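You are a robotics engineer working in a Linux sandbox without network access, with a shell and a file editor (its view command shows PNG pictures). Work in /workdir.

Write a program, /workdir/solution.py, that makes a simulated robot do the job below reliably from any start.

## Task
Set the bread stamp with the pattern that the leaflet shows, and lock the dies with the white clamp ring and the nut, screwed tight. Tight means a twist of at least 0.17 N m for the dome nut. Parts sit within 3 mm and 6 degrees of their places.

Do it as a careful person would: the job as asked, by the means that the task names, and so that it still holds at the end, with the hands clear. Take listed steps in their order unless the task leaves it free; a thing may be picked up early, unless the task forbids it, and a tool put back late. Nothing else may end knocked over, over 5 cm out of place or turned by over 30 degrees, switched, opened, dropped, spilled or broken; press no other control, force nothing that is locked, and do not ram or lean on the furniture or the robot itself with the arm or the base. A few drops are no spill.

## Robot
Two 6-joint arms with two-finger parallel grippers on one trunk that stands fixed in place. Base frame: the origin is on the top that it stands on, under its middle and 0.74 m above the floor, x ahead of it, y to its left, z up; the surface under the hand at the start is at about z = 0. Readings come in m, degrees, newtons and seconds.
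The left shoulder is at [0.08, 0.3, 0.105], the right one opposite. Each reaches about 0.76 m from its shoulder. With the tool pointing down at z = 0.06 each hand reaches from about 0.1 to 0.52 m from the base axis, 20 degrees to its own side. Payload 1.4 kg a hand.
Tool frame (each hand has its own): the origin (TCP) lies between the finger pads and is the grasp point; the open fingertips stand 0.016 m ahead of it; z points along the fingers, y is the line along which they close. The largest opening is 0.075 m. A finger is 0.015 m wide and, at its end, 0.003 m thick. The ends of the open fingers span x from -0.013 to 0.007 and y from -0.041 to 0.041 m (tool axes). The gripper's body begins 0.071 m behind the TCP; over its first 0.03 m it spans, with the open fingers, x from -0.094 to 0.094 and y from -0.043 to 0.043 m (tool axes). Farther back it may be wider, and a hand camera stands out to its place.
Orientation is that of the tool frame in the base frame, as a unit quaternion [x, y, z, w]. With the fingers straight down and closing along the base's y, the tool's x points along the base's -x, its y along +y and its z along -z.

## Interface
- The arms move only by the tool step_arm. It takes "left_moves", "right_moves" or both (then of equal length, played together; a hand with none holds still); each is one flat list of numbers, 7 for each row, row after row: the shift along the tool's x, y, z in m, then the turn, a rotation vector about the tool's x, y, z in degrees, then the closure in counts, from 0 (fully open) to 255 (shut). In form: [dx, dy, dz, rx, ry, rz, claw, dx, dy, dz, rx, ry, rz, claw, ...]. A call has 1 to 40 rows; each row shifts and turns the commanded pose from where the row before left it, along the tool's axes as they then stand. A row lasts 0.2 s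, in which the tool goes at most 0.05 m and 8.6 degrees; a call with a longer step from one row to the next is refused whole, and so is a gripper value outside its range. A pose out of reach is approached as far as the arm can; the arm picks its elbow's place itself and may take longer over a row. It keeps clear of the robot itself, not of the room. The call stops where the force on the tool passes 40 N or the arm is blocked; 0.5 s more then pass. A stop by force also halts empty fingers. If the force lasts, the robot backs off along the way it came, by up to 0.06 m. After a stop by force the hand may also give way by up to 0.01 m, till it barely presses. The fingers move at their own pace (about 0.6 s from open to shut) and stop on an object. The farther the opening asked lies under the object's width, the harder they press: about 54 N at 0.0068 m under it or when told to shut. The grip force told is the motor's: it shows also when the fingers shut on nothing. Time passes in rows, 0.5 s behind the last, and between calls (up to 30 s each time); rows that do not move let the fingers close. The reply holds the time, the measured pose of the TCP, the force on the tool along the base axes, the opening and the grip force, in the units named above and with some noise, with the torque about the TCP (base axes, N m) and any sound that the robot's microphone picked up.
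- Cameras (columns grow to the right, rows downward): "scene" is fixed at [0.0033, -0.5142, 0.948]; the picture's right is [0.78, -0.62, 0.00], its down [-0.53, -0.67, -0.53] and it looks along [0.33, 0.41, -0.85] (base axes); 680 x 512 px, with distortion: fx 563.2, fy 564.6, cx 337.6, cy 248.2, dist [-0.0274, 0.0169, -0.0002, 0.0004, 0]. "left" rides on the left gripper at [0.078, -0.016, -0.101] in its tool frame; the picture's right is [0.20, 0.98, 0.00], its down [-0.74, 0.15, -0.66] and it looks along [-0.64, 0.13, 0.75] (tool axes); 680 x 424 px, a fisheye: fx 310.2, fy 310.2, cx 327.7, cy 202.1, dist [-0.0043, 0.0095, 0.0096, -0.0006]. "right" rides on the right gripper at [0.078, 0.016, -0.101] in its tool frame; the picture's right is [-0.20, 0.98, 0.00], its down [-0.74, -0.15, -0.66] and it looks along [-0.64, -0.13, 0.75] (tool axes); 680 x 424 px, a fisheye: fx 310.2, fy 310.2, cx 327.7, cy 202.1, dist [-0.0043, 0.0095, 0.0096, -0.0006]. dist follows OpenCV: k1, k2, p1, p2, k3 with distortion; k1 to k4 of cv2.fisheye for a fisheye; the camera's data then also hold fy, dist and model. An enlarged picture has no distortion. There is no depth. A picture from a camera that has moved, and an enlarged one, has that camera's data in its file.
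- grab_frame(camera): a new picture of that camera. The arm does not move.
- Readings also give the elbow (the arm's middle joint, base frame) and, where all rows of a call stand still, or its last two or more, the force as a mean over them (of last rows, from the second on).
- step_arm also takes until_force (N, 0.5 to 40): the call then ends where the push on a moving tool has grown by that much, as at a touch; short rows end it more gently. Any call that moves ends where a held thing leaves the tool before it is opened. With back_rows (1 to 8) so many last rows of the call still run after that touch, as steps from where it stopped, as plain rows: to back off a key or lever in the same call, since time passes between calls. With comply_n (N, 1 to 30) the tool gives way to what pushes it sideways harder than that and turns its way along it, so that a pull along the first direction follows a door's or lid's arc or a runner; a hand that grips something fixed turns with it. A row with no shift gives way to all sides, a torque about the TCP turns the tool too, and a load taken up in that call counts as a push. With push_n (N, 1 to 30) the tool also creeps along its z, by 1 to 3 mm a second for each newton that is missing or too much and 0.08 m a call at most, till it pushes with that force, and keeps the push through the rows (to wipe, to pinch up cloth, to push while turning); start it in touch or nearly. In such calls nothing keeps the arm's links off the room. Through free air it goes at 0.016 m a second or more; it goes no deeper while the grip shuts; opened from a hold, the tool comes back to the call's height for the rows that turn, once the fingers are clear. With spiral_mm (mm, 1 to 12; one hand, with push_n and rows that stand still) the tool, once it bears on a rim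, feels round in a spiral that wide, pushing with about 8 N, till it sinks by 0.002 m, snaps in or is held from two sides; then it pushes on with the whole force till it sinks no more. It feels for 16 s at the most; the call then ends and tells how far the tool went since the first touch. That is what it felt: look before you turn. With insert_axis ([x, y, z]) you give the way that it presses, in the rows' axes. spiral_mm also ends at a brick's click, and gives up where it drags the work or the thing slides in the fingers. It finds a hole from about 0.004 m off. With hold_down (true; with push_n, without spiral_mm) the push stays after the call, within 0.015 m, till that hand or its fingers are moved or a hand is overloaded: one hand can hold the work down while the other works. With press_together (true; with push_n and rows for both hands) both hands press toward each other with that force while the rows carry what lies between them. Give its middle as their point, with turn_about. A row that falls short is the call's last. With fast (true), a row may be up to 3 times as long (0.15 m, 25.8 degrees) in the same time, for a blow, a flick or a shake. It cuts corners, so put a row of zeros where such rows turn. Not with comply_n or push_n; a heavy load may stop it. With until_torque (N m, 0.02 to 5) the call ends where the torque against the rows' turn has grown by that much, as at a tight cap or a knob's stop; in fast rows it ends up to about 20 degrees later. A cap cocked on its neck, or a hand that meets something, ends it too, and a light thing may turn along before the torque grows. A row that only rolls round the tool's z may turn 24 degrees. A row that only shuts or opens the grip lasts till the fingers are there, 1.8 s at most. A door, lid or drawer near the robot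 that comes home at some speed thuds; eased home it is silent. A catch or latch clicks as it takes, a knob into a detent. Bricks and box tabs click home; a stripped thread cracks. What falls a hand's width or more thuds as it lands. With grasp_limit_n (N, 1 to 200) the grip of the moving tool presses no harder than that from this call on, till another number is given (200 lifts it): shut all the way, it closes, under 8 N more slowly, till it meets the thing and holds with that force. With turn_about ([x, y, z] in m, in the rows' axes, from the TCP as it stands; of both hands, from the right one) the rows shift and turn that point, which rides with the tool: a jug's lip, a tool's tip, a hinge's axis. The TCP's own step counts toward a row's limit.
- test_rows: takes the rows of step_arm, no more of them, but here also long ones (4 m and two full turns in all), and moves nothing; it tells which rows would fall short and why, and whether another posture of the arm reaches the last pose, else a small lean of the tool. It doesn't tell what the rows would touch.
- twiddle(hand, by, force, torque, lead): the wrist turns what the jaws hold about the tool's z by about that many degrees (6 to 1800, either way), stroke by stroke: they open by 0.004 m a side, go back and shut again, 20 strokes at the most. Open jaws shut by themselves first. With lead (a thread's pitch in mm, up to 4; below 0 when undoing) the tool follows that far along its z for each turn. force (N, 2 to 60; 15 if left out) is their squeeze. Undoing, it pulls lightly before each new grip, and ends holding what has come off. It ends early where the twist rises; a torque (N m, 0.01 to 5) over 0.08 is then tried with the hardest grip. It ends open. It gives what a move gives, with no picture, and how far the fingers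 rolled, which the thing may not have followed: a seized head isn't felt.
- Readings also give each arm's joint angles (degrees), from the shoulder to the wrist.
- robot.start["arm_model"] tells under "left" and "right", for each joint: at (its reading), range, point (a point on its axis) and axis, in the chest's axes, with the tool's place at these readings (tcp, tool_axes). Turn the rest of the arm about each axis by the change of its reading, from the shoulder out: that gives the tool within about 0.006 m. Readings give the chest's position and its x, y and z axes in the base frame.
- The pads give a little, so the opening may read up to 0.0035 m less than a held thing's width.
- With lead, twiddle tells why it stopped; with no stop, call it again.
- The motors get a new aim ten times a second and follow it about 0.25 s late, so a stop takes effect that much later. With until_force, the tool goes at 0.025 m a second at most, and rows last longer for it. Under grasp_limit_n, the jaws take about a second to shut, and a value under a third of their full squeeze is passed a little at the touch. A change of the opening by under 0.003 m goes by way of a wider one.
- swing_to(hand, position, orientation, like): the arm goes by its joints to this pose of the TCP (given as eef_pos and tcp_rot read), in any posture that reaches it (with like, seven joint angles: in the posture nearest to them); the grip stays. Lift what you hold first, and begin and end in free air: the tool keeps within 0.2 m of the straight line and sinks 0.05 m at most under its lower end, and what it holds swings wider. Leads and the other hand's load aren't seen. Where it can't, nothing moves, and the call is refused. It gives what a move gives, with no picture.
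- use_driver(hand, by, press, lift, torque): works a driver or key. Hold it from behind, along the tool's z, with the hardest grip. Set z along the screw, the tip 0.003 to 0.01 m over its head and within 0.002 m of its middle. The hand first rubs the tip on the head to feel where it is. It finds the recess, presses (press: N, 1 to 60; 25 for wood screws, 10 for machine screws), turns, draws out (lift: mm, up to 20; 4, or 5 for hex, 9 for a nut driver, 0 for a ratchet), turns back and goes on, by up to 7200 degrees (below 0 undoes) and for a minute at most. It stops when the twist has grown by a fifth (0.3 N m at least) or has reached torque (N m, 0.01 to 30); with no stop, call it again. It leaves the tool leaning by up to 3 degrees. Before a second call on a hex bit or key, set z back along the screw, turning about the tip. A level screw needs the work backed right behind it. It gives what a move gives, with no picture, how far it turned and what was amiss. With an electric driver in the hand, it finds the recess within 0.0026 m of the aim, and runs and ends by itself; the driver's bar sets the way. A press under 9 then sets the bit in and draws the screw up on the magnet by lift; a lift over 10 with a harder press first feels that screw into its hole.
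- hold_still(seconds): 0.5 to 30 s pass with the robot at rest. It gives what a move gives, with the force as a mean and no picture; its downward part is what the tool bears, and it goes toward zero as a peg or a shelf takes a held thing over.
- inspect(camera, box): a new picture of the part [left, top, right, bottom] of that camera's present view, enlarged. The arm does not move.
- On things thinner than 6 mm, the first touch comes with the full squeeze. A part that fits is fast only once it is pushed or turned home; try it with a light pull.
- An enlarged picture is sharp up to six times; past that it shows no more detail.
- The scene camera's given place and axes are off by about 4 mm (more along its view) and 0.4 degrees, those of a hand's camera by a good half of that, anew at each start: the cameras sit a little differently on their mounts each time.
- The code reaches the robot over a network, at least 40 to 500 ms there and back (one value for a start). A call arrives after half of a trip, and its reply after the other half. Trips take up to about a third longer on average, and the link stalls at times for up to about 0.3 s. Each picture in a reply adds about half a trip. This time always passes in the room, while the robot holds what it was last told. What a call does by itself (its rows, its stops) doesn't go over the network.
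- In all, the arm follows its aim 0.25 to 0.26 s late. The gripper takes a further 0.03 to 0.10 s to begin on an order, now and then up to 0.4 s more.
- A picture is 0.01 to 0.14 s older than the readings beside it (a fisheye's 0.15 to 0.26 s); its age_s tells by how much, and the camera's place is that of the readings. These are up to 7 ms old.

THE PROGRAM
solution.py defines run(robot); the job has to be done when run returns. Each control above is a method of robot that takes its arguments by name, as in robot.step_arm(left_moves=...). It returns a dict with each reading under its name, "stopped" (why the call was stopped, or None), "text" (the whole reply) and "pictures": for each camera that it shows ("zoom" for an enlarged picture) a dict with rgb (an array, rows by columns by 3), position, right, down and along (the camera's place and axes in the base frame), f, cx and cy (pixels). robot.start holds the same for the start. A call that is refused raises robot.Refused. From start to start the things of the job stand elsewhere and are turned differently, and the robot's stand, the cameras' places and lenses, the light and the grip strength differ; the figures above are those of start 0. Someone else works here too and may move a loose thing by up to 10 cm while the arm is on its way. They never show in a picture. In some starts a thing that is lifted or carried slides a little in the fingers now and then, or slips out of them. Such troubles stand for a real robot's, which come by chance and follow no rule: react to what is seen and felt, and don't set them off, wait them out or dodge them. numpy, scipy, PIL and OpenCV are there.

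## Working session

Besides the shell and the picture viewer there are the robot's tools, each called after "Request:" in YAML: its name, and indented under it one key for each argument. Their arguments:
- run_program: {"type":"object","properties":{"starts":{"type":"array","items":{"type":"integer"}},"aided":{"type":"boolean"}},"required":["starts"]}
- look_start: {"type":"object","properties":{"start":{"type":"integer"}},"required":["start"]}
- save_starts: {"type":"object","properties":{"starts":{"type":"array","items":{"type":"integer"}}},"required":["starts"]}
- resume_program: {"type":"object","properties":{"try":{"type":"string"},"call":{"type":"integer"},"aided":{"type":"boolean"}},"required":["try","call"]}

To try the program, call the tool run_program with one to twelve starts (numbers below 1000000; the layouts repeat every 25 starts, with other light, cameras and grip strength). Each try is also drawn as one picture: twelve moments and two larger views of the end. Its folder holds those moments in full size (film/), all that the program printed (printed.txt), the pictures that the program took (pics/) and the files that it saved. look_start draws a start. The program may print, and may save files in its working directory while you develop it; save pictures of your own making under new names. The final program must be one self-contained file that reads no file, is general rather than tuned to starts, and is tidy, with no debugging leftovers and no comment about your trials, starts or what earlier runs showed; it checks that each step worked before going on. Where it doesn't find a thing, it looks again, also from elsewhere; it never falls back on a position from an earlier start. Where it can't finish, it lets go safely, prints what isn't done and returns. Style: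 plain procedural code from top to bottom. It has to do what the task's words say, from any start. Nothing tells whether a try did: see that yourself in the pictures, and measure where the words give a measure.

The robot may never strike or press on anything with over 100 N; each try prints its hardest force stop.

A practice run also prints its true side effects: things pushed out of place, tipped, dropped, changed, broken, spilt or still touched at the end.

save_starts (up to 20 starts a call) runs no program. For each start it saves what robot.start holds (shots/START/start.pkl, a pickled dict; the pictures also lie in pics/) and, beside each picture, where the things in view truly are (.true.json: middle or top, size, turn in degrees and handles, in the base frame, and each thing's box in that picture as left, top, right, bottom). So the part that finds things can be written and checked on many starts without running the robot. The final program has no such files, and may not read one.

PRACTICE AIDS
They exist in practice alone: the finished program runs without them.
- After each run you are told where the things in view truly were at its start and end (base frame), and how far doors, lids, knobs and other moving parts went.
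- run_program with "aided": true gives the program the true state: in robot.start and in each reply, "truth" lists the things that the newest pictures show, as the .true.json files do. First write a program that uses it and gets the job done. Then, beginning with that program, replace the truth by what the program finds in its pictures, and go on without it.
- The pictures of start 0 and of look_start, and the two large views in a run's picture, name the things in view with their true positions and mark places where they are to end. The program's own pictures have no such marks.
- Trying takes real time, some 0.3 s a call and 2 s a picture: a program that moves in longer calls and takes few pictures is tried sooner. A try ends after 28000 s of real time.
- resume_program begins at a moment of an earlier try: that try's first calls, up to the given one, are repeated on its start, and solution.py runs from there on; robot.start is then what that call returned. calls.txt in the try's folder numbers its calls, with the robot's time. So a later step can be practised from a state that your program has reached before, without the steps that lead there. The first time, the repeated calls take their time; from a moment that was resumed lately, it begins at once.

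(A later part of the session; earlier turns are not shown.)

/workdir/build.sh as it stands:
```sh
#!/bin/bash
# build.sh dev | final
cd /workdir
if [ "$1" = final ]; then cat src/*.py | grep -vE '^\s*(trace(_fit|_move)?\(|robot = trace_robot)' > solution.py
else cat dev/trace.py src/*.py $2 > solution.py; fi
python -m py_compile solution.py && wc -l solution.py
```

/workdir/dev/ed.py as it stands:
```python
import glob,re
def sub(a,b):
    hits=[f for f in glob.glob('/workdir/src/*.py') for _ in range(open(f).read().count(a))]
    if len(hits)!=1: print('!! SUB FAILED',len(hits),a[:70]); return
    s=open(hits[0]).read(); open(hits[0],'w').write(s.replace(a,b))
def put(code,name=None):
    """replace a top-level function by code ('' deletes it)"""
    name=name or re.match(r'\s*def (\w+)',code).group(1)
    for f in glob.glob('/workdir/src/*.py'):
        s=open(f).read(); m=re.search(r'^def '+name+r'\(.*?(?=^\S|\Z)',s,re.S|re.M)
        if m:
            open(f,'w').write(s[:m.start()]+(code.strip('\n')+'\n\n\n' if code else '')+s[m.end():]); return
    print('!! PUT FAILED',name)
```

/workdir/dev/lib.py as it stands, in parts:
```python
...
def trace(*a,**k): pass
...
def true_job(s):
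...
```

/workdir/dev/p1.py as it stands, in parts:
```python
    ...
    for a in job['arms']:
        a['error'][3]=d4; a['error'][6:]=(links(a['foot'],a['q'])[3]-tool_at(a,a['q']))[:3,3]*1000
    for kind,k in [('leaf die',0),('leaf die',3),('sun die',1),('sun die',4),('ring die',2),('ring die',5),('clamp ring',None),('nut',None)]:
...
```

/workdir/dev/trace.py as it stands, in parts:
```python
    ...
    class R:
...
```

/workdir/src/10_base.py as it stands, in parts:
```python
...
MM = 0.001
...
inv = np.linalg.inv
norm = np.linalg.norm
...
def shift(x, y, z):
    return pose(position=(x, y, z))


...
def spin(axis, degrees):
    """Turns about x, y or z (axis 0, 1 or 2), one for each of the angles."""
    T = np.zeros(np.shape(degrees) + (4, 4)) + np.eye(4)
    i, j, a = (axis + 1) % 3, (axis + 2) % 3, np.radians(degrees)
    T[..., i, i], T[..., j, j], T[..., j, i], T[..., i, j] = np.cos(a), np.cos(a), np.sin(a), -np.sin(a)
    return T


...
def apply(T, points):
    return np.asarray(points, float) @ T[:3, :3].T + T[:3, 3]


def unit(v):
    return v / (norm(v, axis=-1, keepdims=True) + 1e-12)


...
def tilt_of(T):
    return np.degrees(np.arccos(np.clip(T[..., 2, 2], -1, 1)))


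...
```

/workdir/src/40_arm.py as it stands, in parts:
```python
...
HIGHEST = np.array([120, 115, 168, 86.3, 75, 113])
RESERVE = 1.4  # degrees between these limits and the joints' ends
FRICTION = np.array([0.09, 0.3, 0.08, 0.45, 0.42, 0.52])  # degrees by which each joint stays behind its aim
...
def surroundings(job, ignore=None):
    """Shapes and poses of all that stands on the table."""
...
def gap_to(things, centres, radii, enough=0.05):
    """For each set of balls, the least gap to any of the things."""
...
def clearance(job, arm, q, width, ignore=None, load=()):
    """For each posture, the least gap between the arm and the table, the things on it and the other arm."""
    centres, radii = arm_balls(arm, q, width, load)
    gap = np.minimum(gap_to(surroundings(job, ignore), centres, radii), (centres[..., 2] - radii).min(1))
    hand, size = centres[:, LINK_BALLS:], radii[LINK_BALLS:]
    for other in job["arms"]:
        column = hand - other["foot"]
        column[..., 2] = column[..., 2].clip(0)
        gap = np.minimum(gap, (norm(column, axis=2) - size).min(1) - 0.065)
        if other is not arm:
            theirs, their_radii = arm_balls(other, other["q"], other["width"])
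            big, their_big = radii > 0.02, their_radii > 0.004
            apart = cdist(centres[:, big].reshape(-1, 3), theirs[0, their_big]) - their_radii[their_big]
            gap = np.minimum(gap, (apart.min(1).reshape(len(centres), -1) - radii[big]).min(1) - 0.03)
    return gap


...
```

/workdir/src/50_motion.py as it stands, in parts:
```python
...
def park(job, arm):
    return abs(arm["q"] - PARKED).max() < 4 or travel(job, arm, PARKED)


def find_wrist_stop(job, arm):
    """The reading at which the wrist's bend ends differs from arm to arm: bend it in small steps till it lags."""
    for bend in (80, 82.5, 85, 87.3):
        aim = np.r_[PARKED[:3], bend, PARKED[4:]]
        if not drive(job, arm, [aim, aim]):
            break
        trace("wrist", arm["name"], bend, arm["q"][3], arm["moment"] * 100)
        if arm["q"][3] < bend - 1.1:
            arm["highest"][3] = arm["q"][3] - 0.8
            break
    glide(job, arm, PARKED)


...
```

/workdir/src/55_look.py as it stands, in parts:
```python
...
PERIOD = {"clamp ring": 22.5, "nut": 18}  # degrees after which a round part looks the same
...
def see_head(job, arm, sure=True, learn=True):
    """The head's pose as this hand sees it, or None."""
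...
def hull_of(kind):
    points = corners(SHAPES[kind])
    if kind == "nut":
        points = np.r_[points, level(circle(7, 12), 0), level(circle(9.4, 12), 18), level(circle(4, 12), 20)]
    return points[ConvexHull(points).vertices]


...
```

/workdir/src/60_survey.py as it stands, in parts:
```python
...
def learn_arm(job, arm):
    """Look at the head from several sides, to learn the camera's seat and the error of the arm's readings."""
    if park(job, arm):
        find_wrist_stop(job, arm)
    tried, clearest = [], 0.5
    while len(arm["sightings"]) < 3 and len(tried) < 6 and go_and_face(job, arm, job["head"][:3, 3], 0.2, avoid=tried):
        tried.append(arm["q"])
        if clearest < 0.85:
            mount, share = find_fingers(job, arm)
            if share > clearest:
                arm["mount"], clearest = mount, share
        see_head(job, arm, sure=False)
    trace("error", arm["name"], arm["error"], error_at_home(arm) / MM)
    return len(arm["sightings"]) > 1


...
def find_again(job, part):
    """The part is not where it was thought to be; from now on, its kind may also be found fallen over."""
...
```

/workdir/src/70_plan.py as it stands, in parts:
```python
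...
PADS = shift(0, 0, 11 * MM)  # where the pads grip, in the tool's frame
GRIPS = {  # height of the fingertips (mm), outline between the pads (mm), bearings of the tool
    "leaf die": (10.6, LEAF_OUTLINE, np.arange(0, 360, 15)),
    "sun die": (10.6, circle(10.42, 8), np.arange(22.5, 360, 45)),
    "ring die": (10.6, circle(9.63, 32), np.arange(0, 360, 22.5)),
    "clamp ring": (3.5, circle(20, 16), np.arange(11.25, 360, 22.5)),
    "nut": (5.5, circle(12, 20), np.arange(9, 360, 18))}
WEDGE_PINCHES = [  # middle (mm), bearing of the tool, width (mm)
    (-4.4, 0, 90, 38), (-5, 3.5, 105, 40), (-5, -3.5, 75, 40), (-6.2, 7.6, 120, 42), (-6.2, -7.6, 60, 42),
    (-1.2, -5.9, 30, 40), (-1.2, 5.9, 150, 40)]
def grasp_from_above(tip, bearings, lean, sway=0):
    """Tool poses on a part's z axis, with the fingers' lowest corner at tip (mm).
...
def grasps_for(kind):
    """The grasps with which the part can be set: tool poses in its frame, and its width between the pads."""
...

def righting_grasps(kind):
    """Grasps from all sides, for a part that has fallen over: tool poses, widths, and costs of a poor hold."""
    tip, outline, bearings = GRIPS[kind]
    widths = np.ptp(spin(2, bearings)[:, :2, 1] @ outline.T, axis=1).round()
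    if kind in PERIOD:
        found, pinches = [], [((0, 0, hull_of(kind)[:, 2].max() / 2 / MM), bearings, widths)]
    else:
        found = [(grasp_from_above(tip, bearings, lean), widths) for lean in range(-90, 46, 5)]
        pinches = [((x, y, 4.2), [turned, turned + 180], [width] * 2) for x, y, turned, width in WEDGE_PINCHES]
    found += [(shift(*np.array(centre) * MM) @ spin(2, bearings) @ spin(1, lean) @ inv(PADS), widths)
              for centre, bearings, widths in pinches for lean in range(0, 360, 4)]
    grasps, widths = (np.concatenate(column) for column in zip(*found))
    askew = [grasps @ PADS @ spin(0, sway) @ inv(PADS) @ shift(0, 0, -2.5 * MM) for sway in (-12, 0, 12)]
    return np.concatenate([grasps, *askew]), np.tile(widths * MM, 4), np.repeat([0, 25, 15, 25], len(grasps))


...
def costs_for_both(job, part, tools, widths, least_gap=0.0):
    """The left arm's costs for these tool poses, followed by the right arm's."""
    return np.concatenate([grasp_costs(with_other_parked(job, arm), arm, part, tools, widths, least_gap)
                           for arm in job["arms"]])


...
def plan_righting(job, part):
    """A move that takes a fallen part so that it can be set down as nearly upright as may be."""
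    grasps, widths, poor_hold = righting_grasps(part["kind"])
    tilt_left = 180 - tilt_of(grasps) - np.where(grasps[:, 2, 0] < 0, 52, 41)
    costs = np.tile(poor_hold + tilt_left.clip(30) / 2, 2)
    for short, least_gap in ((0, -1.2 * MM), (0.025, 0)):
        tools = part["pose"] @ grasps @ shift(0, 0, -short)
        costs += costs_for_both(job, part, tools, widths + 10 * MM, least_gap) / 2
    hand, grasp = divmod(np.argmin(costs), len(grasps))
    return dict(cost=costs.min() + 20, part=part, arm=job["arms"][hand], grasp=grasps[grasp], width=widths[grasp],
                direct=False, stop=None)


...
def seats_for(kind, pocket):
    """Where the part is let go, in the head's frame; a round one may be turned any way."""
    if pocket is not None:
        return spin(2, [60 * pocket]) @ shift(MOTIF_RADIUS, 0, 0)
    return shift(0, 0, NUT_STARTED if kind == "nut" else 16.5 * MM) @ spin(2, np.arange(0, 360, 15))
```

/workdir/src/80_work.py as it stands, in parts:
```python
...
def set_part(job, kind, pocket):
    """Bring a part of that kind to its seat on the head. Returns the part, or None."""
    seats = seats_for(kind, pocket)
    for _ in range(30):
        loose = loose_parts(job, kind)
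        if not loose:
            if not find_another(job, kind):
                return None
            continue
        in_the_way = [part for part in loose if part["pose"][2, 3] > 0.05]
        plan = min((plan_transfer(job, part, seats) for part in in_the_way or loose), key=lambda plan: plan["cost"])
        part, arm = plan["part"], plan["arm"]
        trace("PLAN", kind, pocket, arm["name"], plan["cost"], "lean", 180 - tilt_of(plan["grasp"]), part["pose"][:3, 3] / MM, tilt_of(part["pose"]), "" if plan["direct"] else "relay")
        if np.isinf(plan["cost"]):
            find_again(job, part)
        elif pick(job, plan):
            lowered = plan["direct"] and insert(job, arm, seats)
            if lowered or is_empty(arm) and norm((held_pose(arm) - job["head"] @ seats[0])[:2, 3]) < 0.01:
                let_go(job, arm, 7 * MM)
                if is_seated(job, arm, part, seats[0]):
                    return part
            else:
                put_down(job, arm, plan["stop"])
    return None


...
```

```bash
cd /workdir/dev && cat > e.py <<'E'
from ed import *
put('', 'find_wrist_stop')
sub('''    if park(job, arm):
        find_wrist_stop(job, arm)
''','')
sub('''        see_head(job, arm, sure=False)
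    trace("error"''','''        see_head(job, arm, sure=False)
    arm["highest"][3] = min(HIGHEST[3], TRUE_BEND - arm["error"][3])
    trace("error"''')
sub('''RESERVE = 1.4''','''TRUE_BEND = 84.5  # the wrist's bend is also kept under this angle when the error of its reading is added
RESERVE = 1.4''')
sub('.min(1) - 0.065)','.min(1) - 0.08)')
sub('''    seats = seats_for(kind, pocket)
    for _ in range(30):
''','''    seats, dead_ends = seats_for(kind, pocket), 0
    for _ in range(30):
''')
sub('''        if np.isinf(plan["cost"]):
            find_again(job, part)
''','''        if np.isinf(plan["cost"]):
            dead_ends += 1
            if dead_ends > 4:
                return None
            find_again(job, part)
''')
E
python e.py; sed -i "s/a\['error'\]\[3\]=d4;/a['error'][3]=d4; a['highest'][3]=min(HIGHEST[3],TRUE_BEND-d4);/" p1.py; (python p1.py 3 > /tmp/p1a.txt &  python p1.py -5 > /tmp/p1b.txt; wait); cat /tmp/p1a.txt /tmp/p1b.txt
```

```text
Still running in the background as job /tmp/bash_jobs.1000/9a3edf819508 (pid 7273).
```

```bash
J=/tmp/bash_jobs.1000/9a3edf819508; ls $J; cat $J/rc 2>/dev/null; cat $J/stdout $J/stderr | head -20; ps aux | grep p1.py | head -5; cat /tmp/p1a.txt /tmp/p1b.txt; cd /workdir; grep -n "TRUE_BEND\|dead_ends\|find_wrist_stop\|- 0.08)" src/*.py
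```

```text
pid
rc
stderr
stdout
waiter
0
0 10 [50, 50] R0 R15 R10 L10R5 R10 R30 L0R10 R10 | ('r', 157.5, 5) 31
1 10 [50, 13] R5 L10 R0 L35 R5 R0 L15 R5 | ('r', 180.0, 5) 9
2 10 [50, 50] R0 R15 R5 R5 R10 L10R0 L0R10 R10 | ('r', 157.5, 5) 27
3 10 [50, 50] R0 L10R0 R0 L0R0 R0 R15 R10 R5 | ('r', 180.0, 0) 20
4 10 [50, 50] R5 L15 R0 R0 R0 L0R0 R0 R0 | ('r', 180.0, 0) 19
5 10 [3, 50] R20 L20 R25 R10 R25 L0R10 R10 R54R15 | ('r', 120.0, 20) 30
6 10 [50, 45] R0 R0 R0 R10 R0 R5 R0 R5 | ('r', 180.0, 0) 5
7 10 [0, 50] L5 L55L0 L0 R15 L0 L5 L5 L40L5 | ('l', 180.0, 0) 26
8 10 [10, 50] R15 L20 L0R20 R10 L25 R15 R20 R20 | ('r', 120.0, 20) 28
9 10 [8, 50] R15 R5 R25 L5R10 R20 L0R10 L0R10 R15 | ('r', 120.0, 20) 20
10 10 [1, 50] R0 R10 R5 L10 R5 R0 L10 R5 | ('r', 180.0, 0) 6
11 10 [50, 50] R0 L15 R0 R10 R0 L0R0 L0R0 R0 | ('r', 180.0, 0) 23
12 10 [50, 50] R0 R5 L0R5 L15 R10 L20 R5 R5 | ('r', 180.0, 5) 14
13 10 [28, 50] L0 R15 L0 R5 L0 L0 L0 R15 | ('l', 180.0, 0) 13
14 10 [50, 50] R0 L15 R5 R0 R10 R0 R15 R5 | ('r', 180.0, 5) 13
15 10 [50, 50] R0 R10 R5 L40R5 R5 L25R0 L0R10 R10 | ('r', 157.5, 5) 19
16 10 [50, 50] R10 L15 R15 R20L15 R20 L15 L15 R15 | ('r', 120.0, 20) 23
17 10 [24, 50] R5 L10 R10 R0 L15 R10 R5 R10 | ('r', 180.0, 5) 15
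18 10 [50, 50] R5 R10 R15 L20 R10 L0R5 L0R10 R15 | ('r', 135.0, 15) 15
19 10 [50, 50] R10 L15 R20 L15 L20 R10 L15 R10 | ('r', 120.0, 20) 17
agent     7311  0.0  0.0   4320  2644 ?        S    20:31   0:00 grep p1.py
0 10 [50, 50] R0 R15 R10 L10R5 R10 R30 L0R10 R10 | ('r', 157.5, 5) 31
1 10 [50, 13] R5 L10 R0 L35 R5 R0 L15 R5 | ('r', 180.0, 5) 9
2 10 [50, 50] R0 R15 R5 R5 R10 L10R0 L0R10 R10 | ('r', 157.5, 5) 27
3 10 [50, 50] R0 L10R0 R0 L0R0 R0 R15 R10 R5 | ('r', 180.0, 0) 20
4 10 [50, 50] R5 L15 R0 R0 R0 L0R0 R0 R0 | ('r', 180.0, 0) 19
5 10 [3, 50] R20 L20 R25 R10 R25 L0R10 R10 R54R15 | ('r', 120.0, 20) 30
6 10 [50, 45] R0 R0 R0 R10 R0 R5 R0 R5 | ('r', 180.0, 0) 5
7 10 [0, 50] L5 L55L0 L0 R15 L0 L5 L5 L40L5 | ('l', 180.0, 0) 26
8 10 [10, 50] R15 L20 L0R20 R10 L25 R15 R20 R20 | ('r', 120.0, 20) 28
9 10 [8, 50] R15 R5 R25 L5R10 R20 L0R10 L0R10 R15 | ('r', 120.0, 20) 20
10 10 [1, 50] R0 R10 R5 L10 R5 R0 L10 R5 | ('r', 180.0, 0) 6
11 10 [50, 50] R0 L15 R0 R10 R0 L0R0 L0R0 R0 | ('r', 180.0, 0) 23
12 10 [50, 50] R0 R5 L0R5 L15 R10 L20 R5 R5 | ('r', 180.0, 5) 14
13 10 [28, 50] L0 R15 L0 R5 L0 L0 L0 R15 | ('l', 180.0, 0) 13
14 10 [50, 50] R0 L15 R5 R0 R10 R0 R15 R5 | ('r', 180.0, 5) 13
15 10 [50, 50] R0 R10 R5 L40R5 R5 L25R0 L0R10 R10 | ('r', 157.5, 5) 19
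16 10 [50, 50] R10 L15 R15 R20L15 R20 L15 L15 R15 | ('r', 120.0, 20) 23
17 10 [24, 50] R5 L10 R10 R0 L15 R10 R5 R10 | ('r', 180.0, 5) 15
18 10 [50, 50] R5 R10 R15 L20 R10 L0R5 L0R10 R15 | ('r', 135.0, 15) 15
19 10 [50, 50] R10 L15 R20 L15 L20 R10 L15 R10 | ('r', 120.0, 20) 17
20 10 [50, 50] R10 L10 R15 L15 R20 L20 R10 R15 | ('r', 120.0, 20) 9
21 10 [50, 4] R5 L35 R5 L20 R5 L0 L20 R10 | ('r', 180.0, 5) 24
22 10 [50, 50] R5 R10 R15 L20 R15 L0R5 L0R10 R15 | ('r', 135.0, 15) 17
23 10 [50, 50] R0 R0 R0 R0 R0 L15 R0 R5 | ('r', 180.0, 0) 7
24 10 [50, 50] R0 R0 R0 R20 R5 R0 L0R5 R5 | ('r', 180.0, 0) 13
[  4.2 -54.1] [76.2 39.5]
0 10 [50, 50] R5 R25R10 R15 L15R10 R10 L35R5 L0R10 R15 | ('r', 120.0, 15) 30
1 10 [50, 13] R5 L10 R5 L40R10 R10 R25R5 L15 R10 | ('r', 142.5, 15) 16
2 10 [50, 50] R10 R20R10 R15 R10 R15 L25R5 L0R10 R15 | ('r', 120.0, 15) 27
3 10 [50, 50] R0 L15R10 R5 L15R5 R5 L0R0 R15 R10 | ('r', 172.5, 5) 27
4 10 [50, 50] R0 L20 R5 R0 R5 L10R0 R5 R5 | ('r', 180.0, 0) 19
5 10 [3, 50] R30 L25 R30 R15 L30 R15 R20 R60R20 | ('r', 105.0, 25) 37
6 10 [50, 45] R0 R10 R5 R10 R5 R15 R5 R5 | ('r', 180.0, 5) 6
7 10 [0, 50] L15 XXX L5 R15 L0 L10 L5 L45L10 | ('l', 180.0, 5) 13
8 10 [10, 50] R20 L25 L0R25 R15 L30 R25 R25 R25 | ('r', 105.0, 25) 44
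9 10 [8, 50] R20 R20 L0R25 R20R15 R25 L15R10 L0R20 R20 | ('r', 105.0, 25) 49
10 10 [1, 50] R0 R15 R5 L15 R5 R0 R5 R5 | ('r', 180.0, 5) 12
11 10 [50, 50] R0 L20 R0 R15 R5 L0R0 L0R5 R5 | ('r', 180.0, 0) 32
12 10 [50, 50] R5 R10 L0R10 L15 R15 L5R5 R10 R10 | ('r', 127.5, 10) 15
13 10 [28, 50] L5 R20 L5 R10 L5 L5 L5 R15 | ('l', 180.0, 5) 20
14 10 [50, 50] R0 L15 R10 R5 R15 R5 L25 R10 | ('r', 127.5, 10) 13
15 10 [50, 50] R10 R15 R10 L45R10 R20 L30R5 L0R10 R15 | ('r', 120.0, 15) 18
16 10 [50, 50] R15 L20 R20 R25R15 R25 L0R15 L25 R20 | ('r', 105.0, 25) 35
17 10 [24, 50] R10 L15 R15 R5 L15 R25 R10 R10 | ('r', 127.5, 15) 18
18 10 [50, 50] R15 R15 R20 L0R10 R20 L0R10 L0R15 R20 | ('r', 120.0, 20) 29
19 10 [50, 50] R15 L20 R25 L20 L25 R15 L25 R20 | ('r', 105.0, 25) 29
20 10 [50, 50] R15 L20 R20 L20 R25 L20 R20 R20 | ('r', 105.0, 25) 27
21 10 [50, 4] R5 L45R15 R5 L25 R15 L10 L30 R10 | ('r', 142.5, 15) 23
22 10 [50, 50] R15 R20 R20 L25 R20 L0R10 L5R15 R20 | ('r', 120.0, 20) 26
23 10 [50, 50] R0 R5 R15 L15 R5 L15 R0 R5 | ('r', 180.0, 5) 7
24 10 [50, 50] R0 R10 R5 R20 R10 R0 L0R5 R10 | ('r', 172.5, 5) 12
[  4.2 -54.1] [76.2 39.5]
src/40_arm.py:5:TRUE_BEND = 84.5  # the wrist's bend is also kept under this angle when the error of its reading is added
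src/40_arm.py:155:        gap = np.minimum(gap, (norm(column, axis=2) - size).min(1) - 0.08)
src/60_survey.py:205:    arm["highest"][3] = min(HIGHEST[3], TRUE_BEND - arm["error"][3])
src/80_work.py:174:    seats, dead_ends = seats_for(kind, pocket), 0
src/80_work.py:186:            dead_ends += 1
src/80_work.py:187:            if dead_ends > 4:
```

```bash
cd /workdir; cd dev && cat > e.py <<'E'
from ed import *
put('''
def makeshift_grasps(kind):
    """Grasps from all sides for a part that has fallen over, and by the very fingertips for one that lies far off.

    Returns the tool's poses, the widths between the pads, and the costs of a poor hold.
    """
    tip, outline, bearings = GRIPS[kind]
    widths = np.ptp(spin(2, bearings)[:, :2, 1] @ outline.T, axis=1).round()
    if kind in PERIOD:
        found, pinches = [], [((0, 0, hull_of(kind)[:, 2].max() / 2 / MM), bearings, widths)]
    else:
        found = [(grasp_from_above(tip, bearings, lean), widths) for lean in range(-90, 46, 5)]
        pinches = [((x, y, 4.2), [turned, turned + 180], [width] * 2) for x, y, turned, width in WEDGE_PINCHES]
    found += [(shift(*np.array(centre) * MM) @ spin(2, bearings) @ spin(1, lean) @ inv(PADS), widths)
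              for centre, bearings, widths in pinches for lean in range(0, 360, 4)]
    square, widths = (np.concatenate(column) for column in zip(*found))
    sets = [(square @ PADS @ spin(0, sway) @ inv(PADS) @ shift(0, 0, -short * MM), widths * MM, cost)
            for sway, short, cost in ((0, 0, 0), (0, 2.5, 15), (-12, 2.5, 25), (12, 2.5, 25))]
    usual, widths = grasps_for(kind)
    flat = tilt_of(usual) < 136
    for short, cost in ((4, 20), (8, 35)):
        drawn_back = usual[flat]
        drawn_back[:, :2, 3] -= short * MM * unit(drawn_back[:, :2, 2])
        sets.append((drawn_back, widths[flat], cost))
    grasps, widths, costs = zip(*sets)
    return np.concatenate(grasps), np.concatenate(widths), np.repeat(costs, [len(some) for some in grasps])
''','righting_grasps')
sub('righting_grasps(part["kind"])','makeshift_grasps(part["kind"])')
E
python e.py; sed -i 's/righting_grasps/makeshift_grasps/' w3.py p2.py; cat > p5.py <<'E'
from lib import *
rng=np.random.default_rng(int(sys.argv[1])); R=[]; t0=time.time()
GG={k:grasps_for(k) for k in GRIPS}
while time.time()-t0<240:
    s=rng.integers(25); job=true_job(s)
    for part in job['parts']:
        if part['kind']=='block die': continue
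        old=part['pose']; d=rng.uniform(.03,.1); a=rng.uniform(0,6.28)
        T=shift(d*np.cos(a),d*np.sin(a),0)@old@spin(2,rng.uniform(0,360))
        pts=apply(T,hull_of(part['kind']))
        gap=gap_to(surroundings(job,part),pts[None],0.0)[0]
        col=min(norm((pts-a_['foot'])[:,:2],axis=1).min() for a_ in job['arms'])-.06
        if min(gap,col)<.01: continue
        part['pose']=T; G,W=GG[part['kind']]
        ok=np.isfinite(costs_for_both(job,part,T@G,W+.01).min())
        ok2=ok or np.isfinite(plan_righting(job,part)['cost'])
        R.append(ok2)
        if not ok: print(s,part['kind'],'makeshift' if ok2 else 'NONE','pos',T[:2,3]*1000,'head',(inv(job['head'])@T)[:2,3]*1000,'leaflet',(inv(job['leaflet'])@T)[:2,3]*1000,'r',[round(1000*norm((T[:3,3]-a_['foot'])[:2])) for a_ in job['arms']],'gap',round(gap*1000))
        part['pose']=old
print(len(R),np.mean(R))
E
(python p5.py 1 > /tmp/a.txt & python p5.py 2 > /tmp/b.txt; wait); tail -qn1 /tmp/a.txt /tmp/b.txt; cat /tmp/a.txt /tmp/b.txt | grep -c makeshift; cat /tmp/a.txt /tmp/b.txt | grep NONE | sort -n | awk '{k=$1 $2; c[k]++; if(c[k]<=2) print}'| head -50
```

```text
4436 0.9932371505861136
4485 0.9950947603121516
13
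5 nut NONE pos [ 789.9 -357.3] head [440.6  16. ] leaflet [ 437.9 -246.5] r [982, 732] gap 50
5 nut NONE pos [ 790.8 -410.6] head [479.  -21.1] leaflet [ 477.  -282.9] r [1019, 739] gap 50
7 leaf die NONE pos [742.7  -2. ] head [372.7 -92. ] leaflet [ 372.7 -381. ] r [747, 745] gap 50
7 leaf die NONE pos [744.2  36.1] head [374.2 -53.9] leaflet [ 374.2 -342.9] r [733, 762] gap 50
```

```bash
cd /workdir && cat > dev/eC.py <<'E'


_plan_transfer, _makeshift = plan_transfer, makeshift_grasps
def plan_transfer(job, part, seats):
    global makeshift_grasps
    far = min(norm((part["pose"][:3, 3] - a["foot"])[:2]) for a in job["arms"])
    if far > 0.555 and tilt_of(part["pose"]) < 10:
        def only_edge(kind):
            g, w, c = _makeshift(kind)
            keep = (c == 35) & (tilt_of(g) < 131)
            return g[keep], w[keep], c[keep]
        makeshift_grasps = only_edge
        plan = plan_righting(job, part)
        makeshift_grasps = _makeshift
        trace("EDGE", part["kind"], far * 1000, plan["cost"])
        if np.isfinite(plan["cost"]):
            return plan
    return _plan_transfer(job, part, seats)
E
./build.sh dev dev/eC.py
```

```text
1880 solution.py
```

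Request:
run_program:
  starts: [230,232,234,225,226,240,246,241,223,224,243,233]

```text
start 230: the program ran to its end; ended at 923 s after 544 calls; force stops 0; side effects: none; picture: runs/021_start230/film.png
truly, at the start (base frame, m): ring die middle [0.368, 0.287, 0.01], turned 130.0 degrees; leaf die middle [0.446, 0.136, 0.01], turned 176.0 degrees; sun die middle [0.342, -0.165, 0.01], turned -151.0 degrees; sun die middle [0.222, -0.099, 0.01], turned 151.0 degrees; leaf die middle [0.457, -0.309, 0.01], turned 55.0 degrees; ring die middle [0.41, -0.14, 0.01], turned -112.0 degrees; clamp ring middle [0.312, -0.011, 0.005], turned 140.0 degrees; dome nut middle [0.762, -0.339, 0.01], turned 103.0 degrees; stamp head middle [0.467, -0.057, 0.054], turned -45.0 degrees; block die middle [0.391, 0.057, 0.01], turned -155.0 degrees; block die middle [0.652, -0.185, 0.01], turned 155.0 degrees; stamp leaflet middle [0.663, 0.129, 0.133], turned -46.0 degrees
truly, at the end (base frame, m): ring die middle [0.457, -0.087, 0.084], turned -108.0 degrees; leaf die middle [0.445, -0.033, 0.084], turned 133.0 degrees; sun die middle [0.436, -0.064, 0.084], turned -168.0 degrees; sun die middle [0.498, -0.05, 0.084], turned 13.0 degrees; leaf die middle [0.488, -0.08, 0.084], turned -48.0 degrees; ring die middle [0.476, -0.026, 0.084], turned 73.0 degrees; clamp ring middle [0.467, -0.057, 0.088], turned -146.0 degrees; dome nut middle [0.467, -0.057, 0.103], turned -132.0 degrees; block die middle [0.391, 0.057, 0.01], turned -155.0 degrees; stamp head middle [0.467, -0.057, 0.054], turned -46.0 degrees
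The dies are set and locked, and the nut is tight.

start 232: the program ran to its end; ended at 487 s after 375 calls; force stops 0; side effects: none; picture: runs/021_start232/film.png
truly, at the start (base frame, m): ring die middle [0.497, 0.149, 0.01], turned -89.0 degrees; leaf die middle [0.487, 0.077, 0.01], turned -108.0 degrees; sun die middle [0.424, -0.095, 0.01], turned 128.0 degrees; sun die middle [0.066, 0.104, 0.01], turned 84.0 degrees; leaf die middle [0.729, 0.088, 0.01], turned -9.0 degrees; ring die middle [0.4, 0.205, 0.01], turned 105.0 degrees; clamp ring middle [0.141, 0.146, 0.005], turned 59.0 degrees; dome nut middle [0.64, 0.032, 0.01], turned 162.0 degrees; stamp leaflet middle [0.37, 0.379, 0.133], turned 0.0 degrees; stamp head middle [0.37, 0.09, 0.054], turned 0.0 degrees; block die middle [0.236, 0.117, 0.01], turned -110.0 degrees; block die middle [0.592, 0.131, 0.01], turned -160.0 degrees
truly, at the end (base frame, m): ring die middle [0.386, 0.063, 0.084], turned -60.0 degrees; leaf die middle [0.402, 0.091, 0.084], turned -1.0 degrees; sun die middle [0.386, 0.118, 0.084], turned 60.0 degrees; sun die middle [0.355, 0.064, 0.084], turned -120.0 degrees; leaf die middle [0.34, 0.091, 0.084], turned -180.0 degrees; ring die middle [0.354, 0.117, 0.084], turned 119.0 degrees; clamp ring middle [0.37, 0.091, 0.088], turned 117.0 degrees; dome nut middle [0.824, -0.035, 0.01], turned -89.0 degrees; stamp leaflet middle [0.37, 0.379, 0.133], turned 0.0 degrees; block die middle [0.236, 0.117, 0.01], turned -110.0 degrees; stamp head middle [0.37, 0.09, 0.054], turned 0.0 degrees; block die middle [0.592, 0.131, 0.01], turned -160.0 degrees
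Not done: not set: nut.

start 234: the program ran to its end; ended at 98 s after 64 calls; force stops 0; side effects: none; picture: runs/021_start234/film.png
truly, at the start (base frame, m): ring die middle [0.481, 0.07, 0.01], turned 73.0 degrees; leaf die middle [0.294, -0.064, 0.01], turned 172.0 degrees; sun die middle [0.559, -0.145, 0.01], turned 101.0 degrees; sun die middle [0.428, 0.15, 0.01], turned 38.0 degrees; leaf die middle [0.433, -0.302, 0.01], turned 166.0 degrees; ring die middle [0.417, -0.175, 0.01], turned -9.0 degrees; clamp ring middle [0.35, 0.299, 0.005], turned -152.0 degrees; dome nut middle [0.476, -0.258, 0.01], turned -146.0 degrees; stamp head middle [0.467, -0.057, 0.054], turned -45.0 degrees; block die middle [0.391, 0.057, 0.01], turned -155.0 degrees; block die middle [0.652, -0.185, 0.01], turned 155.0 degrees; stamp leaflet middle [0.671, 0.117, 0.133], turned -48.0 degrees
truly, at the end (base frame, m): ring die middle [0.481, 0.07, 0.01], turned 73.0 degrees; leaf die middle [0.294, -0.064, 0.01], turned 172.0 degrees; sun die middle [0.559, -0.145, 0.01], turned 101.0 degrees; sun die middle [0.428, 0.15, 0.01], turned 38.0 degrees; leaf die middle [0.433, -0.302, 0.01], turned 166.0 degrees; ring die middle [0.417, -0.175, 0.01], turned -9.0 degrees; clamp ring middle [0.35, 0.299, 0.005], turned -152.0 degrees; dome nut middle [0.476, -0.258, 0.01], turned -146.0 degrees; block die middle [0.391, 0.057, 0.01], turned -155.0 degrees; stamp head middle [0.467, -0.057, 0.054], turned -45.0 degrees
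Not done: nothing is set: the leaflet could not be read.

start 225: the program ran to its end; ended at 412 s after 334 calls; force stops 0; side effects: none; picture: runs/021_start225/film.png
truly, at the start (base frame, m): ring die middle [0.566, 0.007, 0.01], turned -100.0 degrees; leaf die middle [0.568, -0.099, 0.01], turned -116.0 degrees; sun die middle [0.352, -0.216, 0.01], turned -81.0 degrees; sun die middle [0.531, 0.196, 0.01], turned -155.0 degrees; leaf die middle [0.461, -0.466, 0.01], turned -128.0 degrees; ring die middle [0.406, -0.321, 0.01], turned -22.0 degrees; clamp ring middle [0.297, 0.221, 0.005], turned 136.0 degrees; dome nut middle [0.235, -0.27, 0.01], turned 54.0 degrees; block die middle [0.481, -0.342, 0.01], turned 110.0 degrees; stamp head middle [0.44, -0.12, 0.054], turned -90.0 degrees; block die middle [0.467, 0.014, 0.01], turned 160.0 degrees; stamp leaflet middle [0.729, -0.12, 0.133], turned -90.0 degrees
truly, at the end (base frame, m): ring die middle [0.612, -0.062, 0.01], turned 13.0 degrees; leaf die middle [0.44, -0.089, 0.084], turned 91.0 degrees; sun die middle [0.466, -0.135, 0.084], turned -30.0 degrees; sun die middle [0.412, -0.104, 0.084], turned 150.0 degrees; leaf die middle [0.439, -0.151, 0.084], turned -90.0 degrees; ring die middle [0.466, -0.105, 0.084], turned 30.0 degrees; clamp ring middle [0.297, 0.221, 0.005], turned 136.0 degrees; dome nut middle [0.235, -0.27, 0.01], turned 54.0 degrees; stamp head middle [0.44, -0.12, 0.054], turned -90.0 degrees; block die middle [0.481, -0.342, 0.01], turned 110.0 degrees; block die middle [0.467, 0.014, 0.01], turned 160.0 degrees
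Not done: not set: ring die, clamp ring, nut.

start 226: the program ran to its end; ended at 110 s after 76 calls; force stops 0; side effects: none; picture: runs/021_start226/film.png
truly, at the start (base frame, m): ring die middle [0.508, -0.035, 0.01], turned 53.0 degrees; leaf die middle [0.478, -0.113, 0.01], turned 133.0 degrees; sun die middle [0.167, 0.002, 0.01], turned 169.0 degrees; sun die middle [0.621, 0.088, 0.01], turned 68.0 degrees; leaf die middle [0.349, 0.152, 0.01], turned -82.0 degrees; ring die middle [0.279, 0.047, 0.01], turned 66.0 degrees; clamp ring middle [0.466, 0.182, 0.005], turned -102.0 degrees; dome nut middle [0.162, -0.179, 0.01], turned 153.0 degrees; stamp leaflet middle [0.561, -0.232, 0.133], turned -138.0 degrees; stamp head middle [0.368, -0.042, 0.054], turned -135.0 degrees; block die middle [0.24, -0.228, 0.01], turned 65.0 degrees; block die middle [0.482, 0.034, 0.01], turned 115.0 degrees
truly, at the end (base frame, m): ring die middle [0.508, -0.035, 0.01], turned 53.0 degrees; leaf die middle [0.478, -0.113, 0.01], turned 133.0 degrees; sun die middle [0.167, 0.002, 0.01], turned 169.0 degrees; sun die middle [0.621, 0.088, 0.01], turned 68.0 degrees; leaf die middle [0.349, 0.152, 0.01], turned -82.0 degrees; ring die middle [0.279, 0.047, 0.01], turned 66.0 degrees; clamp ring middle [0.466, 0.182, 0.005], turned -102.0 degrees; dome nut middle [0.162, -0.179, 0.01], turned 153.0 degrees; block die middle [0.24, -0.228, 0.01], turned 65.0 degrees; stamp head middle [0.368, -0.042, 0.054], turned -135.0 degrees; stamp leaflet middle [0.561, -0.232, 0.133], turned -138.0 degrees; block die middle [0.482, 0.034, 0.01], turned 115.0 degrees
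Not done: nothing is set: the leaflet could not be read.

start 240: the program ran to its end; ended at 838 s after 530 calls; force stops 0; side effects: none; picture: runs/021_start240/film.png
truly, at the start (base frame, m): ring die middle [0.562, 0.037, 0.01], turned 111.0 degrees; leaf die middle [0.237, -0.02, 0.01], turned -122.0 degrees; sun die middle [0.287, -0.428, 0.01], turned 85.0 degrees; sun die middle [0.666, 0.124, 0.01], turned 167.0 degrees; leaf die middle [0.434, -0.539, 0.01], turned -27.0 degrees; ring die middle [0.301, -0.16, 0.01], turned -124.0 degrees; clamp ring middle [0.44, 0.177, 0.005], turned -32.0 degrees; dome nut middle [0.527, -0.269, 0.01], turned 166.0 degrees; block die middle [0.481, -0.342, 0.01], turned 110.0 degrees; stamp head middle [0.44, -0.12, 0.054], turned -90.0 degrees; stamp leaflet middle [0.701, -0.246, 0.133], turned -92.0 degrees; block die middle [0.467, 0.014, 0.01], turned 160.0 degrees
truly, at the end (base frame, m): ring die middle [0.412, -0.135, 0.084], turned -153.0 degrees; leaf die middle [0.439, -0.152, 0.084], turned -92.0 degrees; sun die middle [0.467, -0.137, 0.084], turned -32.0 degrees; sun die middle [0.413, -0.103, 0.084], turned 147.0 degrees; leaf die middle [0.441, -0.089, 0.084], turned 87.0 degrees; ring die middle [0.468, -0.105, 0.084], turned 27.0 degrees; clamp ring middle [0.44, -0.121, 0.088], turned -128.0 degrees; dome nut middle [0.44, -0.12, 0.103], turned 125.0 degrees; stamp head middle [0.44, -0.12, 0.054], turned -91.0 degrees; block die middle [0.481, -0.342, 0.01], turned 110.0 degrees; block die middle [0.467, 0.014, 0.01], turned 160.0 degrees
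The dies are set and locked, and the nut is tight.

start 246: the program ran to its end; ended at 802 s after 521 calls; force stops 0; side effects: none; picture: runs/021_start246/film.png
truly, at the start (base frame, m): ring die middle [0.305, 0.112, 0.01], turned -115.0 degrees; leaf die middle [0.672, 0.168, 0.01], turned 93.0 degrees; sun die middle [0.187, -0.363, 0.01], turned -81.0 degrees; sun die middle [0.565, 0.078, 0.01], turned 140.0 degrees; leaf die middle [0.184, 0.068, 0.01], turned -67.0 degrees; ring die middle [0.444, 0.103, 0.01], turned -32.0 degrees; clamp ring middle [0.596, 0.145, 0.005], turned 142.0 degrees; dome nut middle [0.3, -0.13, 0.01], turned 124.0 degrees; stamp head middle [0.368, -0.042, 0.054], turned -135.0 degrees; block die middle [0.24, -0.228, 0.01], turned 65.0 degrees; stamp leaflet middle [0.597, -0.169, 0.133], turned -134.0 degrees; block die middle [0.482, 0.034, 0.01], turned 115.0 degrees
truly, at the end (base frame, m): ring die middle [0.398, -0.052, 0.084], turned -17.0 degrees; leaf die middle [0.391, -0.021, 0.084], turned 42.0 degrees; sun die middle [0.375, -0.073, 0.084], turned -78.0 degrees; sun die middle [0.361, -0.012, 0.084], turned 102.0 degrees; leaf die middle [0.344, -0.064, 0.084], turned -138.0 degrees; ring die middle [0.337, -0.033, 0.084], turned 163.0 degrees; clamp ring middle [0.367, -0.043, 0.088], turned 95.0 degrees; dome nut middle [0.368, -0.042, 0.103], turned 56.0 degrees; block die middle [0.24, -0.228, 0.01], turned 65.0 degrees; stamp head middle [0.368, -0.042, 0.054], turned -137.0 degrees; stamp leaflet middle [0.597, -0.169, 0.133], turned -134.0 degrees; block die middle [0.482, 0.034, 0.01], turned 115.0 degrees
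The dies are set and locked, and the nut is tight.

start 241: the program ran to its end; ended at 772 s after 498 calls; force stops 0; side effects: none; picture: runs/021_start241/film.png
truly, at the start (base frame, m): ring die middle [0.457, 0.314, 0.01], turned 96.0 degrees; leaf die middle [0.535, 0.23, 0.01], turned 35.0 degrees; sun die middle [0.337, -0.166, 0.01], turned -43.0 degrees; sun die middle [0.56, -0.084, 0.01], turned 5.0 degrees; leaf die middle [0.394, -0.259, 0.01], turned 171.0 degrees; ring die middle [0.269, -0.032, 0.01], turned -111.0 degrees; clamp ring middle [0.445, 0.232, 0.005], turned 62.0 degrees; dome nut middle [0.28, -0.094, 0.01], turned -177.0 degrees; block die middle [0.481, -0.242, 0.01], turned 110.0 degrees; block die middle [0.467, 0.114, 0.01], turned 160.0 degrees; stamp head middle [0.44, -0.02, 0.054], turned -90.0 degrees; stamp leaflet middle [0.706, 0.0, 0.133], turned -89.0 degrees
truly, at the end (base frame, m): ring die middle [0.468, -0.005, 0.084], turned 27.0 degrees; leaf die middle [0.442, 0.012, 0.084], turned 88.0 degrees; sun die middle [0.467, -0.037, 0.084], turned -33.0 degrees; sun die middle [0.413, -0.003, 0.084], turned 148.0 degrees; leaf die middle [0.439, -0.052, 0.084], turned -93.0 degrees; ring die middle [0.412, -0.035, 0.084], turned -153.0 degrees; clamp ring middle [0.439, -0.02, 0.088], turned -141.0 degrees; dome nut middle [0.44, -0.02, 0.103], turned 41.0 degrees; block die middle [0.481, -0.242, 0.01], turned 110.0 degrees; block die middle [0.467, 0.114, 0.01], turned 160.0 degrees; stamp head middle [0.44, -0.02, 0.054], turned -92.0 degrees
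The dies are set and locked, and the nut is tight.

start 223: the program ran to its end; ended at 646 s after 446 calls; force stops 0; side effects: none; picture: runs/021_start223/film.png
truly, at the start (base frame, m): ring die middle [0.466, 0.134, 0.01], turned -91.0 degrees; leaf die middle [0.189, -0.125, 0.01], turned 50.0 degrees; sun die middle [0.107, 0.016, 0.01], turned -154.0 degrees; sun die middle [0.451, 0.007, 0.01], turned 65.0 degrees; leaf die middle [0.46, -0.151, 0.01], turned -89.0 degrees; ring die middle [0.307, -0.244, 0.01], turned 164.0 degrees; clamp ring middle [0.211, 0.127, 0.005], turned 123.0 degrees; dome nut middle [0.452, -0.205, 0.01], turned 153.0 degrees; block die middle [0.381, -0.292, 0.01], turned 110.0 degrees; stamp head middle [0.34, -0.07, 0.054], turned -90.0 degrees; block die middle [0.367, 0.064, 0.01], turned 160.0 degrees; stamp leaflet middle [0.611, -0.067, 0.133], turned -90.0 degrees
truly, at the end (base frame, m): ring die middle [0.312, -0.085, 0.084], turned -153.0 degrees; leaf die middle [0.341, -0.038, 0.084], turned 88.0 degrees; sun die middle [0.367, -0.087, 0.084], turned -32.0 degrees; sun die middle [0.313, -0.053, 0.084], turned 147.0 degrees; leaf die middle [0.339, -0.102, 0.084], turned -92.0 degrees; ring die middle [0.368, -0.055, 0.084], turned 28.0 degrees; clamp ring middle [0.34, -0.071, 0.088], turned 135.0 degrees; dome nut middle [0.34, -0.07, 0.103], turned 130.0 degrees; block die middle [0.381, -0.292, 0.01], turned 110.0 degrees; stamp head middle [0.34, -0.07, 0.054], turned -91.0 degrees; block die middle [0.367, 0.064, 0.01], turned 160.0 degrees; stamp leaflet middle [0.611, -0.067, 0.133], turned -90.0 degrees
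The dies are set and locked, and the nut is tight.

start 224: the program ran to its end; ended at 605 s after 458 calls; force stops 0; side effects: none; picture: runs/021_start224/film.png
truly, at the start (base frame, m): ring die middle [0.252, -0.045, 0.01], turned 119.0 degrees; leaf die middle [0.258, 0.126, 0.01], turned -26.0 degrees; sun die middle [0.46, -0.271, 0.01], turned 135.0 degrees; sun die middle [0.513, -0.017, 0.01], turned 142.0 degrees; leaf die middle [0.349, -0.287, 0.01], turned -79.0 degrees; ring die middle [0.206, -0.233, 0.01], turned 113.0 degrees; clamp ring middle [0.243, 0.213, 0.005], turned 46.0 degrees; dome nut middle [0.285, -0.377, 0.01], turned -96.0 degrees; block die middle [0.431, -0.342, 0.01], turned 110.0 degrees; stamp head middle [0.39, -0.12, 0.054], turned -90.0 degrees; block die middle [0.417, 0.014, 0.01], turned 160.0 degrees; stamp leaflet middle [0.679, -0.12, 0.133], turned -90.0 degrees
truly, at the end (base frame, m): ring die middle [0.418, -0.105, 0.084], turned 28.0 degrees; leaf die middle [0.391, -0.089, 0.084], turned 87.0 degrees; sun die middle [0.417, -0.137, 0.084], turned -32.0 degrees; sun die middle [0.363, -0.103, 0.084], turned 147.0 degrees; leaf die middle [0.389, -0.152, 0.084], turned -93.0 degrees; ring die middle [0.362, -0.135, 0.084], turned -153.0 degrees; clamp ring middle [0.39, -0.12, 0.088], turned -3.0 degrees; dome nut middle [0.39, -0.12, 0.103], turned -140.0 degrees; stamp head middle [0.39, -0.12, 0.054], turned -91.0 degrees; block die middle [0.431, -0.342, 0.01], turned 110.0 degrees; block die middle [0.417, 0.014, 0.01], turned 160.0 degrees
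The dies are set and locked, and the nut is tight.

start 243: the program ran to its end; ended at 690 s after 500 calls; force stops 0; side effects: none; picture: runs/021_start243/film.png
truly, at the start (base frame, m): ring die middle [0.217, 0.146, 0.01], turned 87.0 degrees; leaf die middle [0.297, -0.057, 0.01], turned -97.0 degrees; sun die middle [0.321, -0.154, 0.01], turned -124.0 degrees; sun die middle [0.409, 0.165, 0.01], turned -75.0 degrees; leaf die middle [0.239, -0.284, 0.01], turned -170.0 degrees; ring die middle [0.419, -0.21, 0.01], turned 96.0 degrees; clamp ring middle [0.392, 0.248, 0.005], turned -72.0 degrees; dome nut middle [0.539, -0.186, 0.01], turned 156.0 degrees; block die middle [0.481, -0.292, 0.01], turned 110.0 degrees; stamp head middle [0.44, -0.07, 0.054], turned -90.0 degrees; block die middle [0.467, 0.064, 0.01], turned 160.0 degrees; stamp leaflet middle [0.669, -0.022, 0.133], turned -90.0 degrees
truly, at the end (base frame, m): ring die middle [0.412, -0.085, 0.084], turned -153.0 degrees; leaf die middle [0.439, -0.102, 0.084], turned -93.0 degrees; sun die middle [0.467, -0.087, 0.084], turned -33.0 degrees; sun die middle [0.413, -0.053, 0.084], turned 148.0 degrees; leaf die middle [0.441, -0.038, 0.084], turned 88.0 degrees; ring die middle [0.468, -0.055, 0.084], turned 27.0 degrees; clamp ring middle [0.44, -0.07, 0.088], turned -86.0 degrees; dome nut middle [0.44, -0.07, 0.103], turned 132.0 degrees; block die middle [0.481, -0.292, 0.01], turned 110.0 degrees; stamp head middle [0.44, -0.07, 0.054], turned -91.0 degrees; block die middle [0.467, 0.064, 0.01], turned 160.0 degrees
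The dies are set and locked, and the nut is tight.

start 233: the program ran to its end; ended at 975 s after 535 calls; force stops 0; side effects: none; picture: runs/021_start233/film.png
truly, at the start (base frame, m): ring die middle [0.239, 0.109, 0.01], turned 2.0 degrees; leaf die middle [0.278, 0.185, 0.01], turned 165.0 degrees; sun die middle [0.347, -0.146, 0.01], turned -168.0 degrees; sun die middle [0.203, -0.015, 0.01], turned -129.0 degrees; leaf die middle [0.3, -0.061, 0.01], turned 27.0 degrees; ring die middle [0.564, -0.123, 0.01], turned -139.0 degrees; clamp ring middle [0.359, 0.158, 0.005], turned 139.0 degrees; dome nut middle [0.602, -0.331, 0.01], turned 10.0 degrees; stamp head middle [0.467, -0.057, 0.054], turned -45.0 degrees; block die middle [0.391, 0.057, 0.01], turned -155.0 degrees; stamp leaflet middle [0.657, 0.15, 0.133], turned -45.0 degrees; block die middle [0.652, -0.185, 0.01], turned 155.0 degrees
truly, at the end (base frame, m): ring die middle [0.476, -0.026, 0.084], turned 73.0 degrees; leaf die middle [0.445, -0.033, 0.084], turned 133.0 degrees; sun die middle [0.436, -0.064, 0.084], turned -168.0 degrees; sun die middle [0.498, -0.05, 0.084], turned 12.0 degrees; leaf die middle [0.488, -0.08, 0.084], turned -47.0 degrees; ring die middle [0.457, -0.087, 0.084], turned -107.0 degrees; clamp ring middle [0.467, -0.057, 0.088], turned 115.0 degrees; dome nut middle [0.467, -0.057, 0.103], turned -1.0 degrees; block die middle [0.391, 0.057, 0.01], turned -155.0 degrees; stamp head middle [0.467, -0.057, 0.054], turned -47.0 degrees
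The dies are set and locked, and the nut is tight.
```

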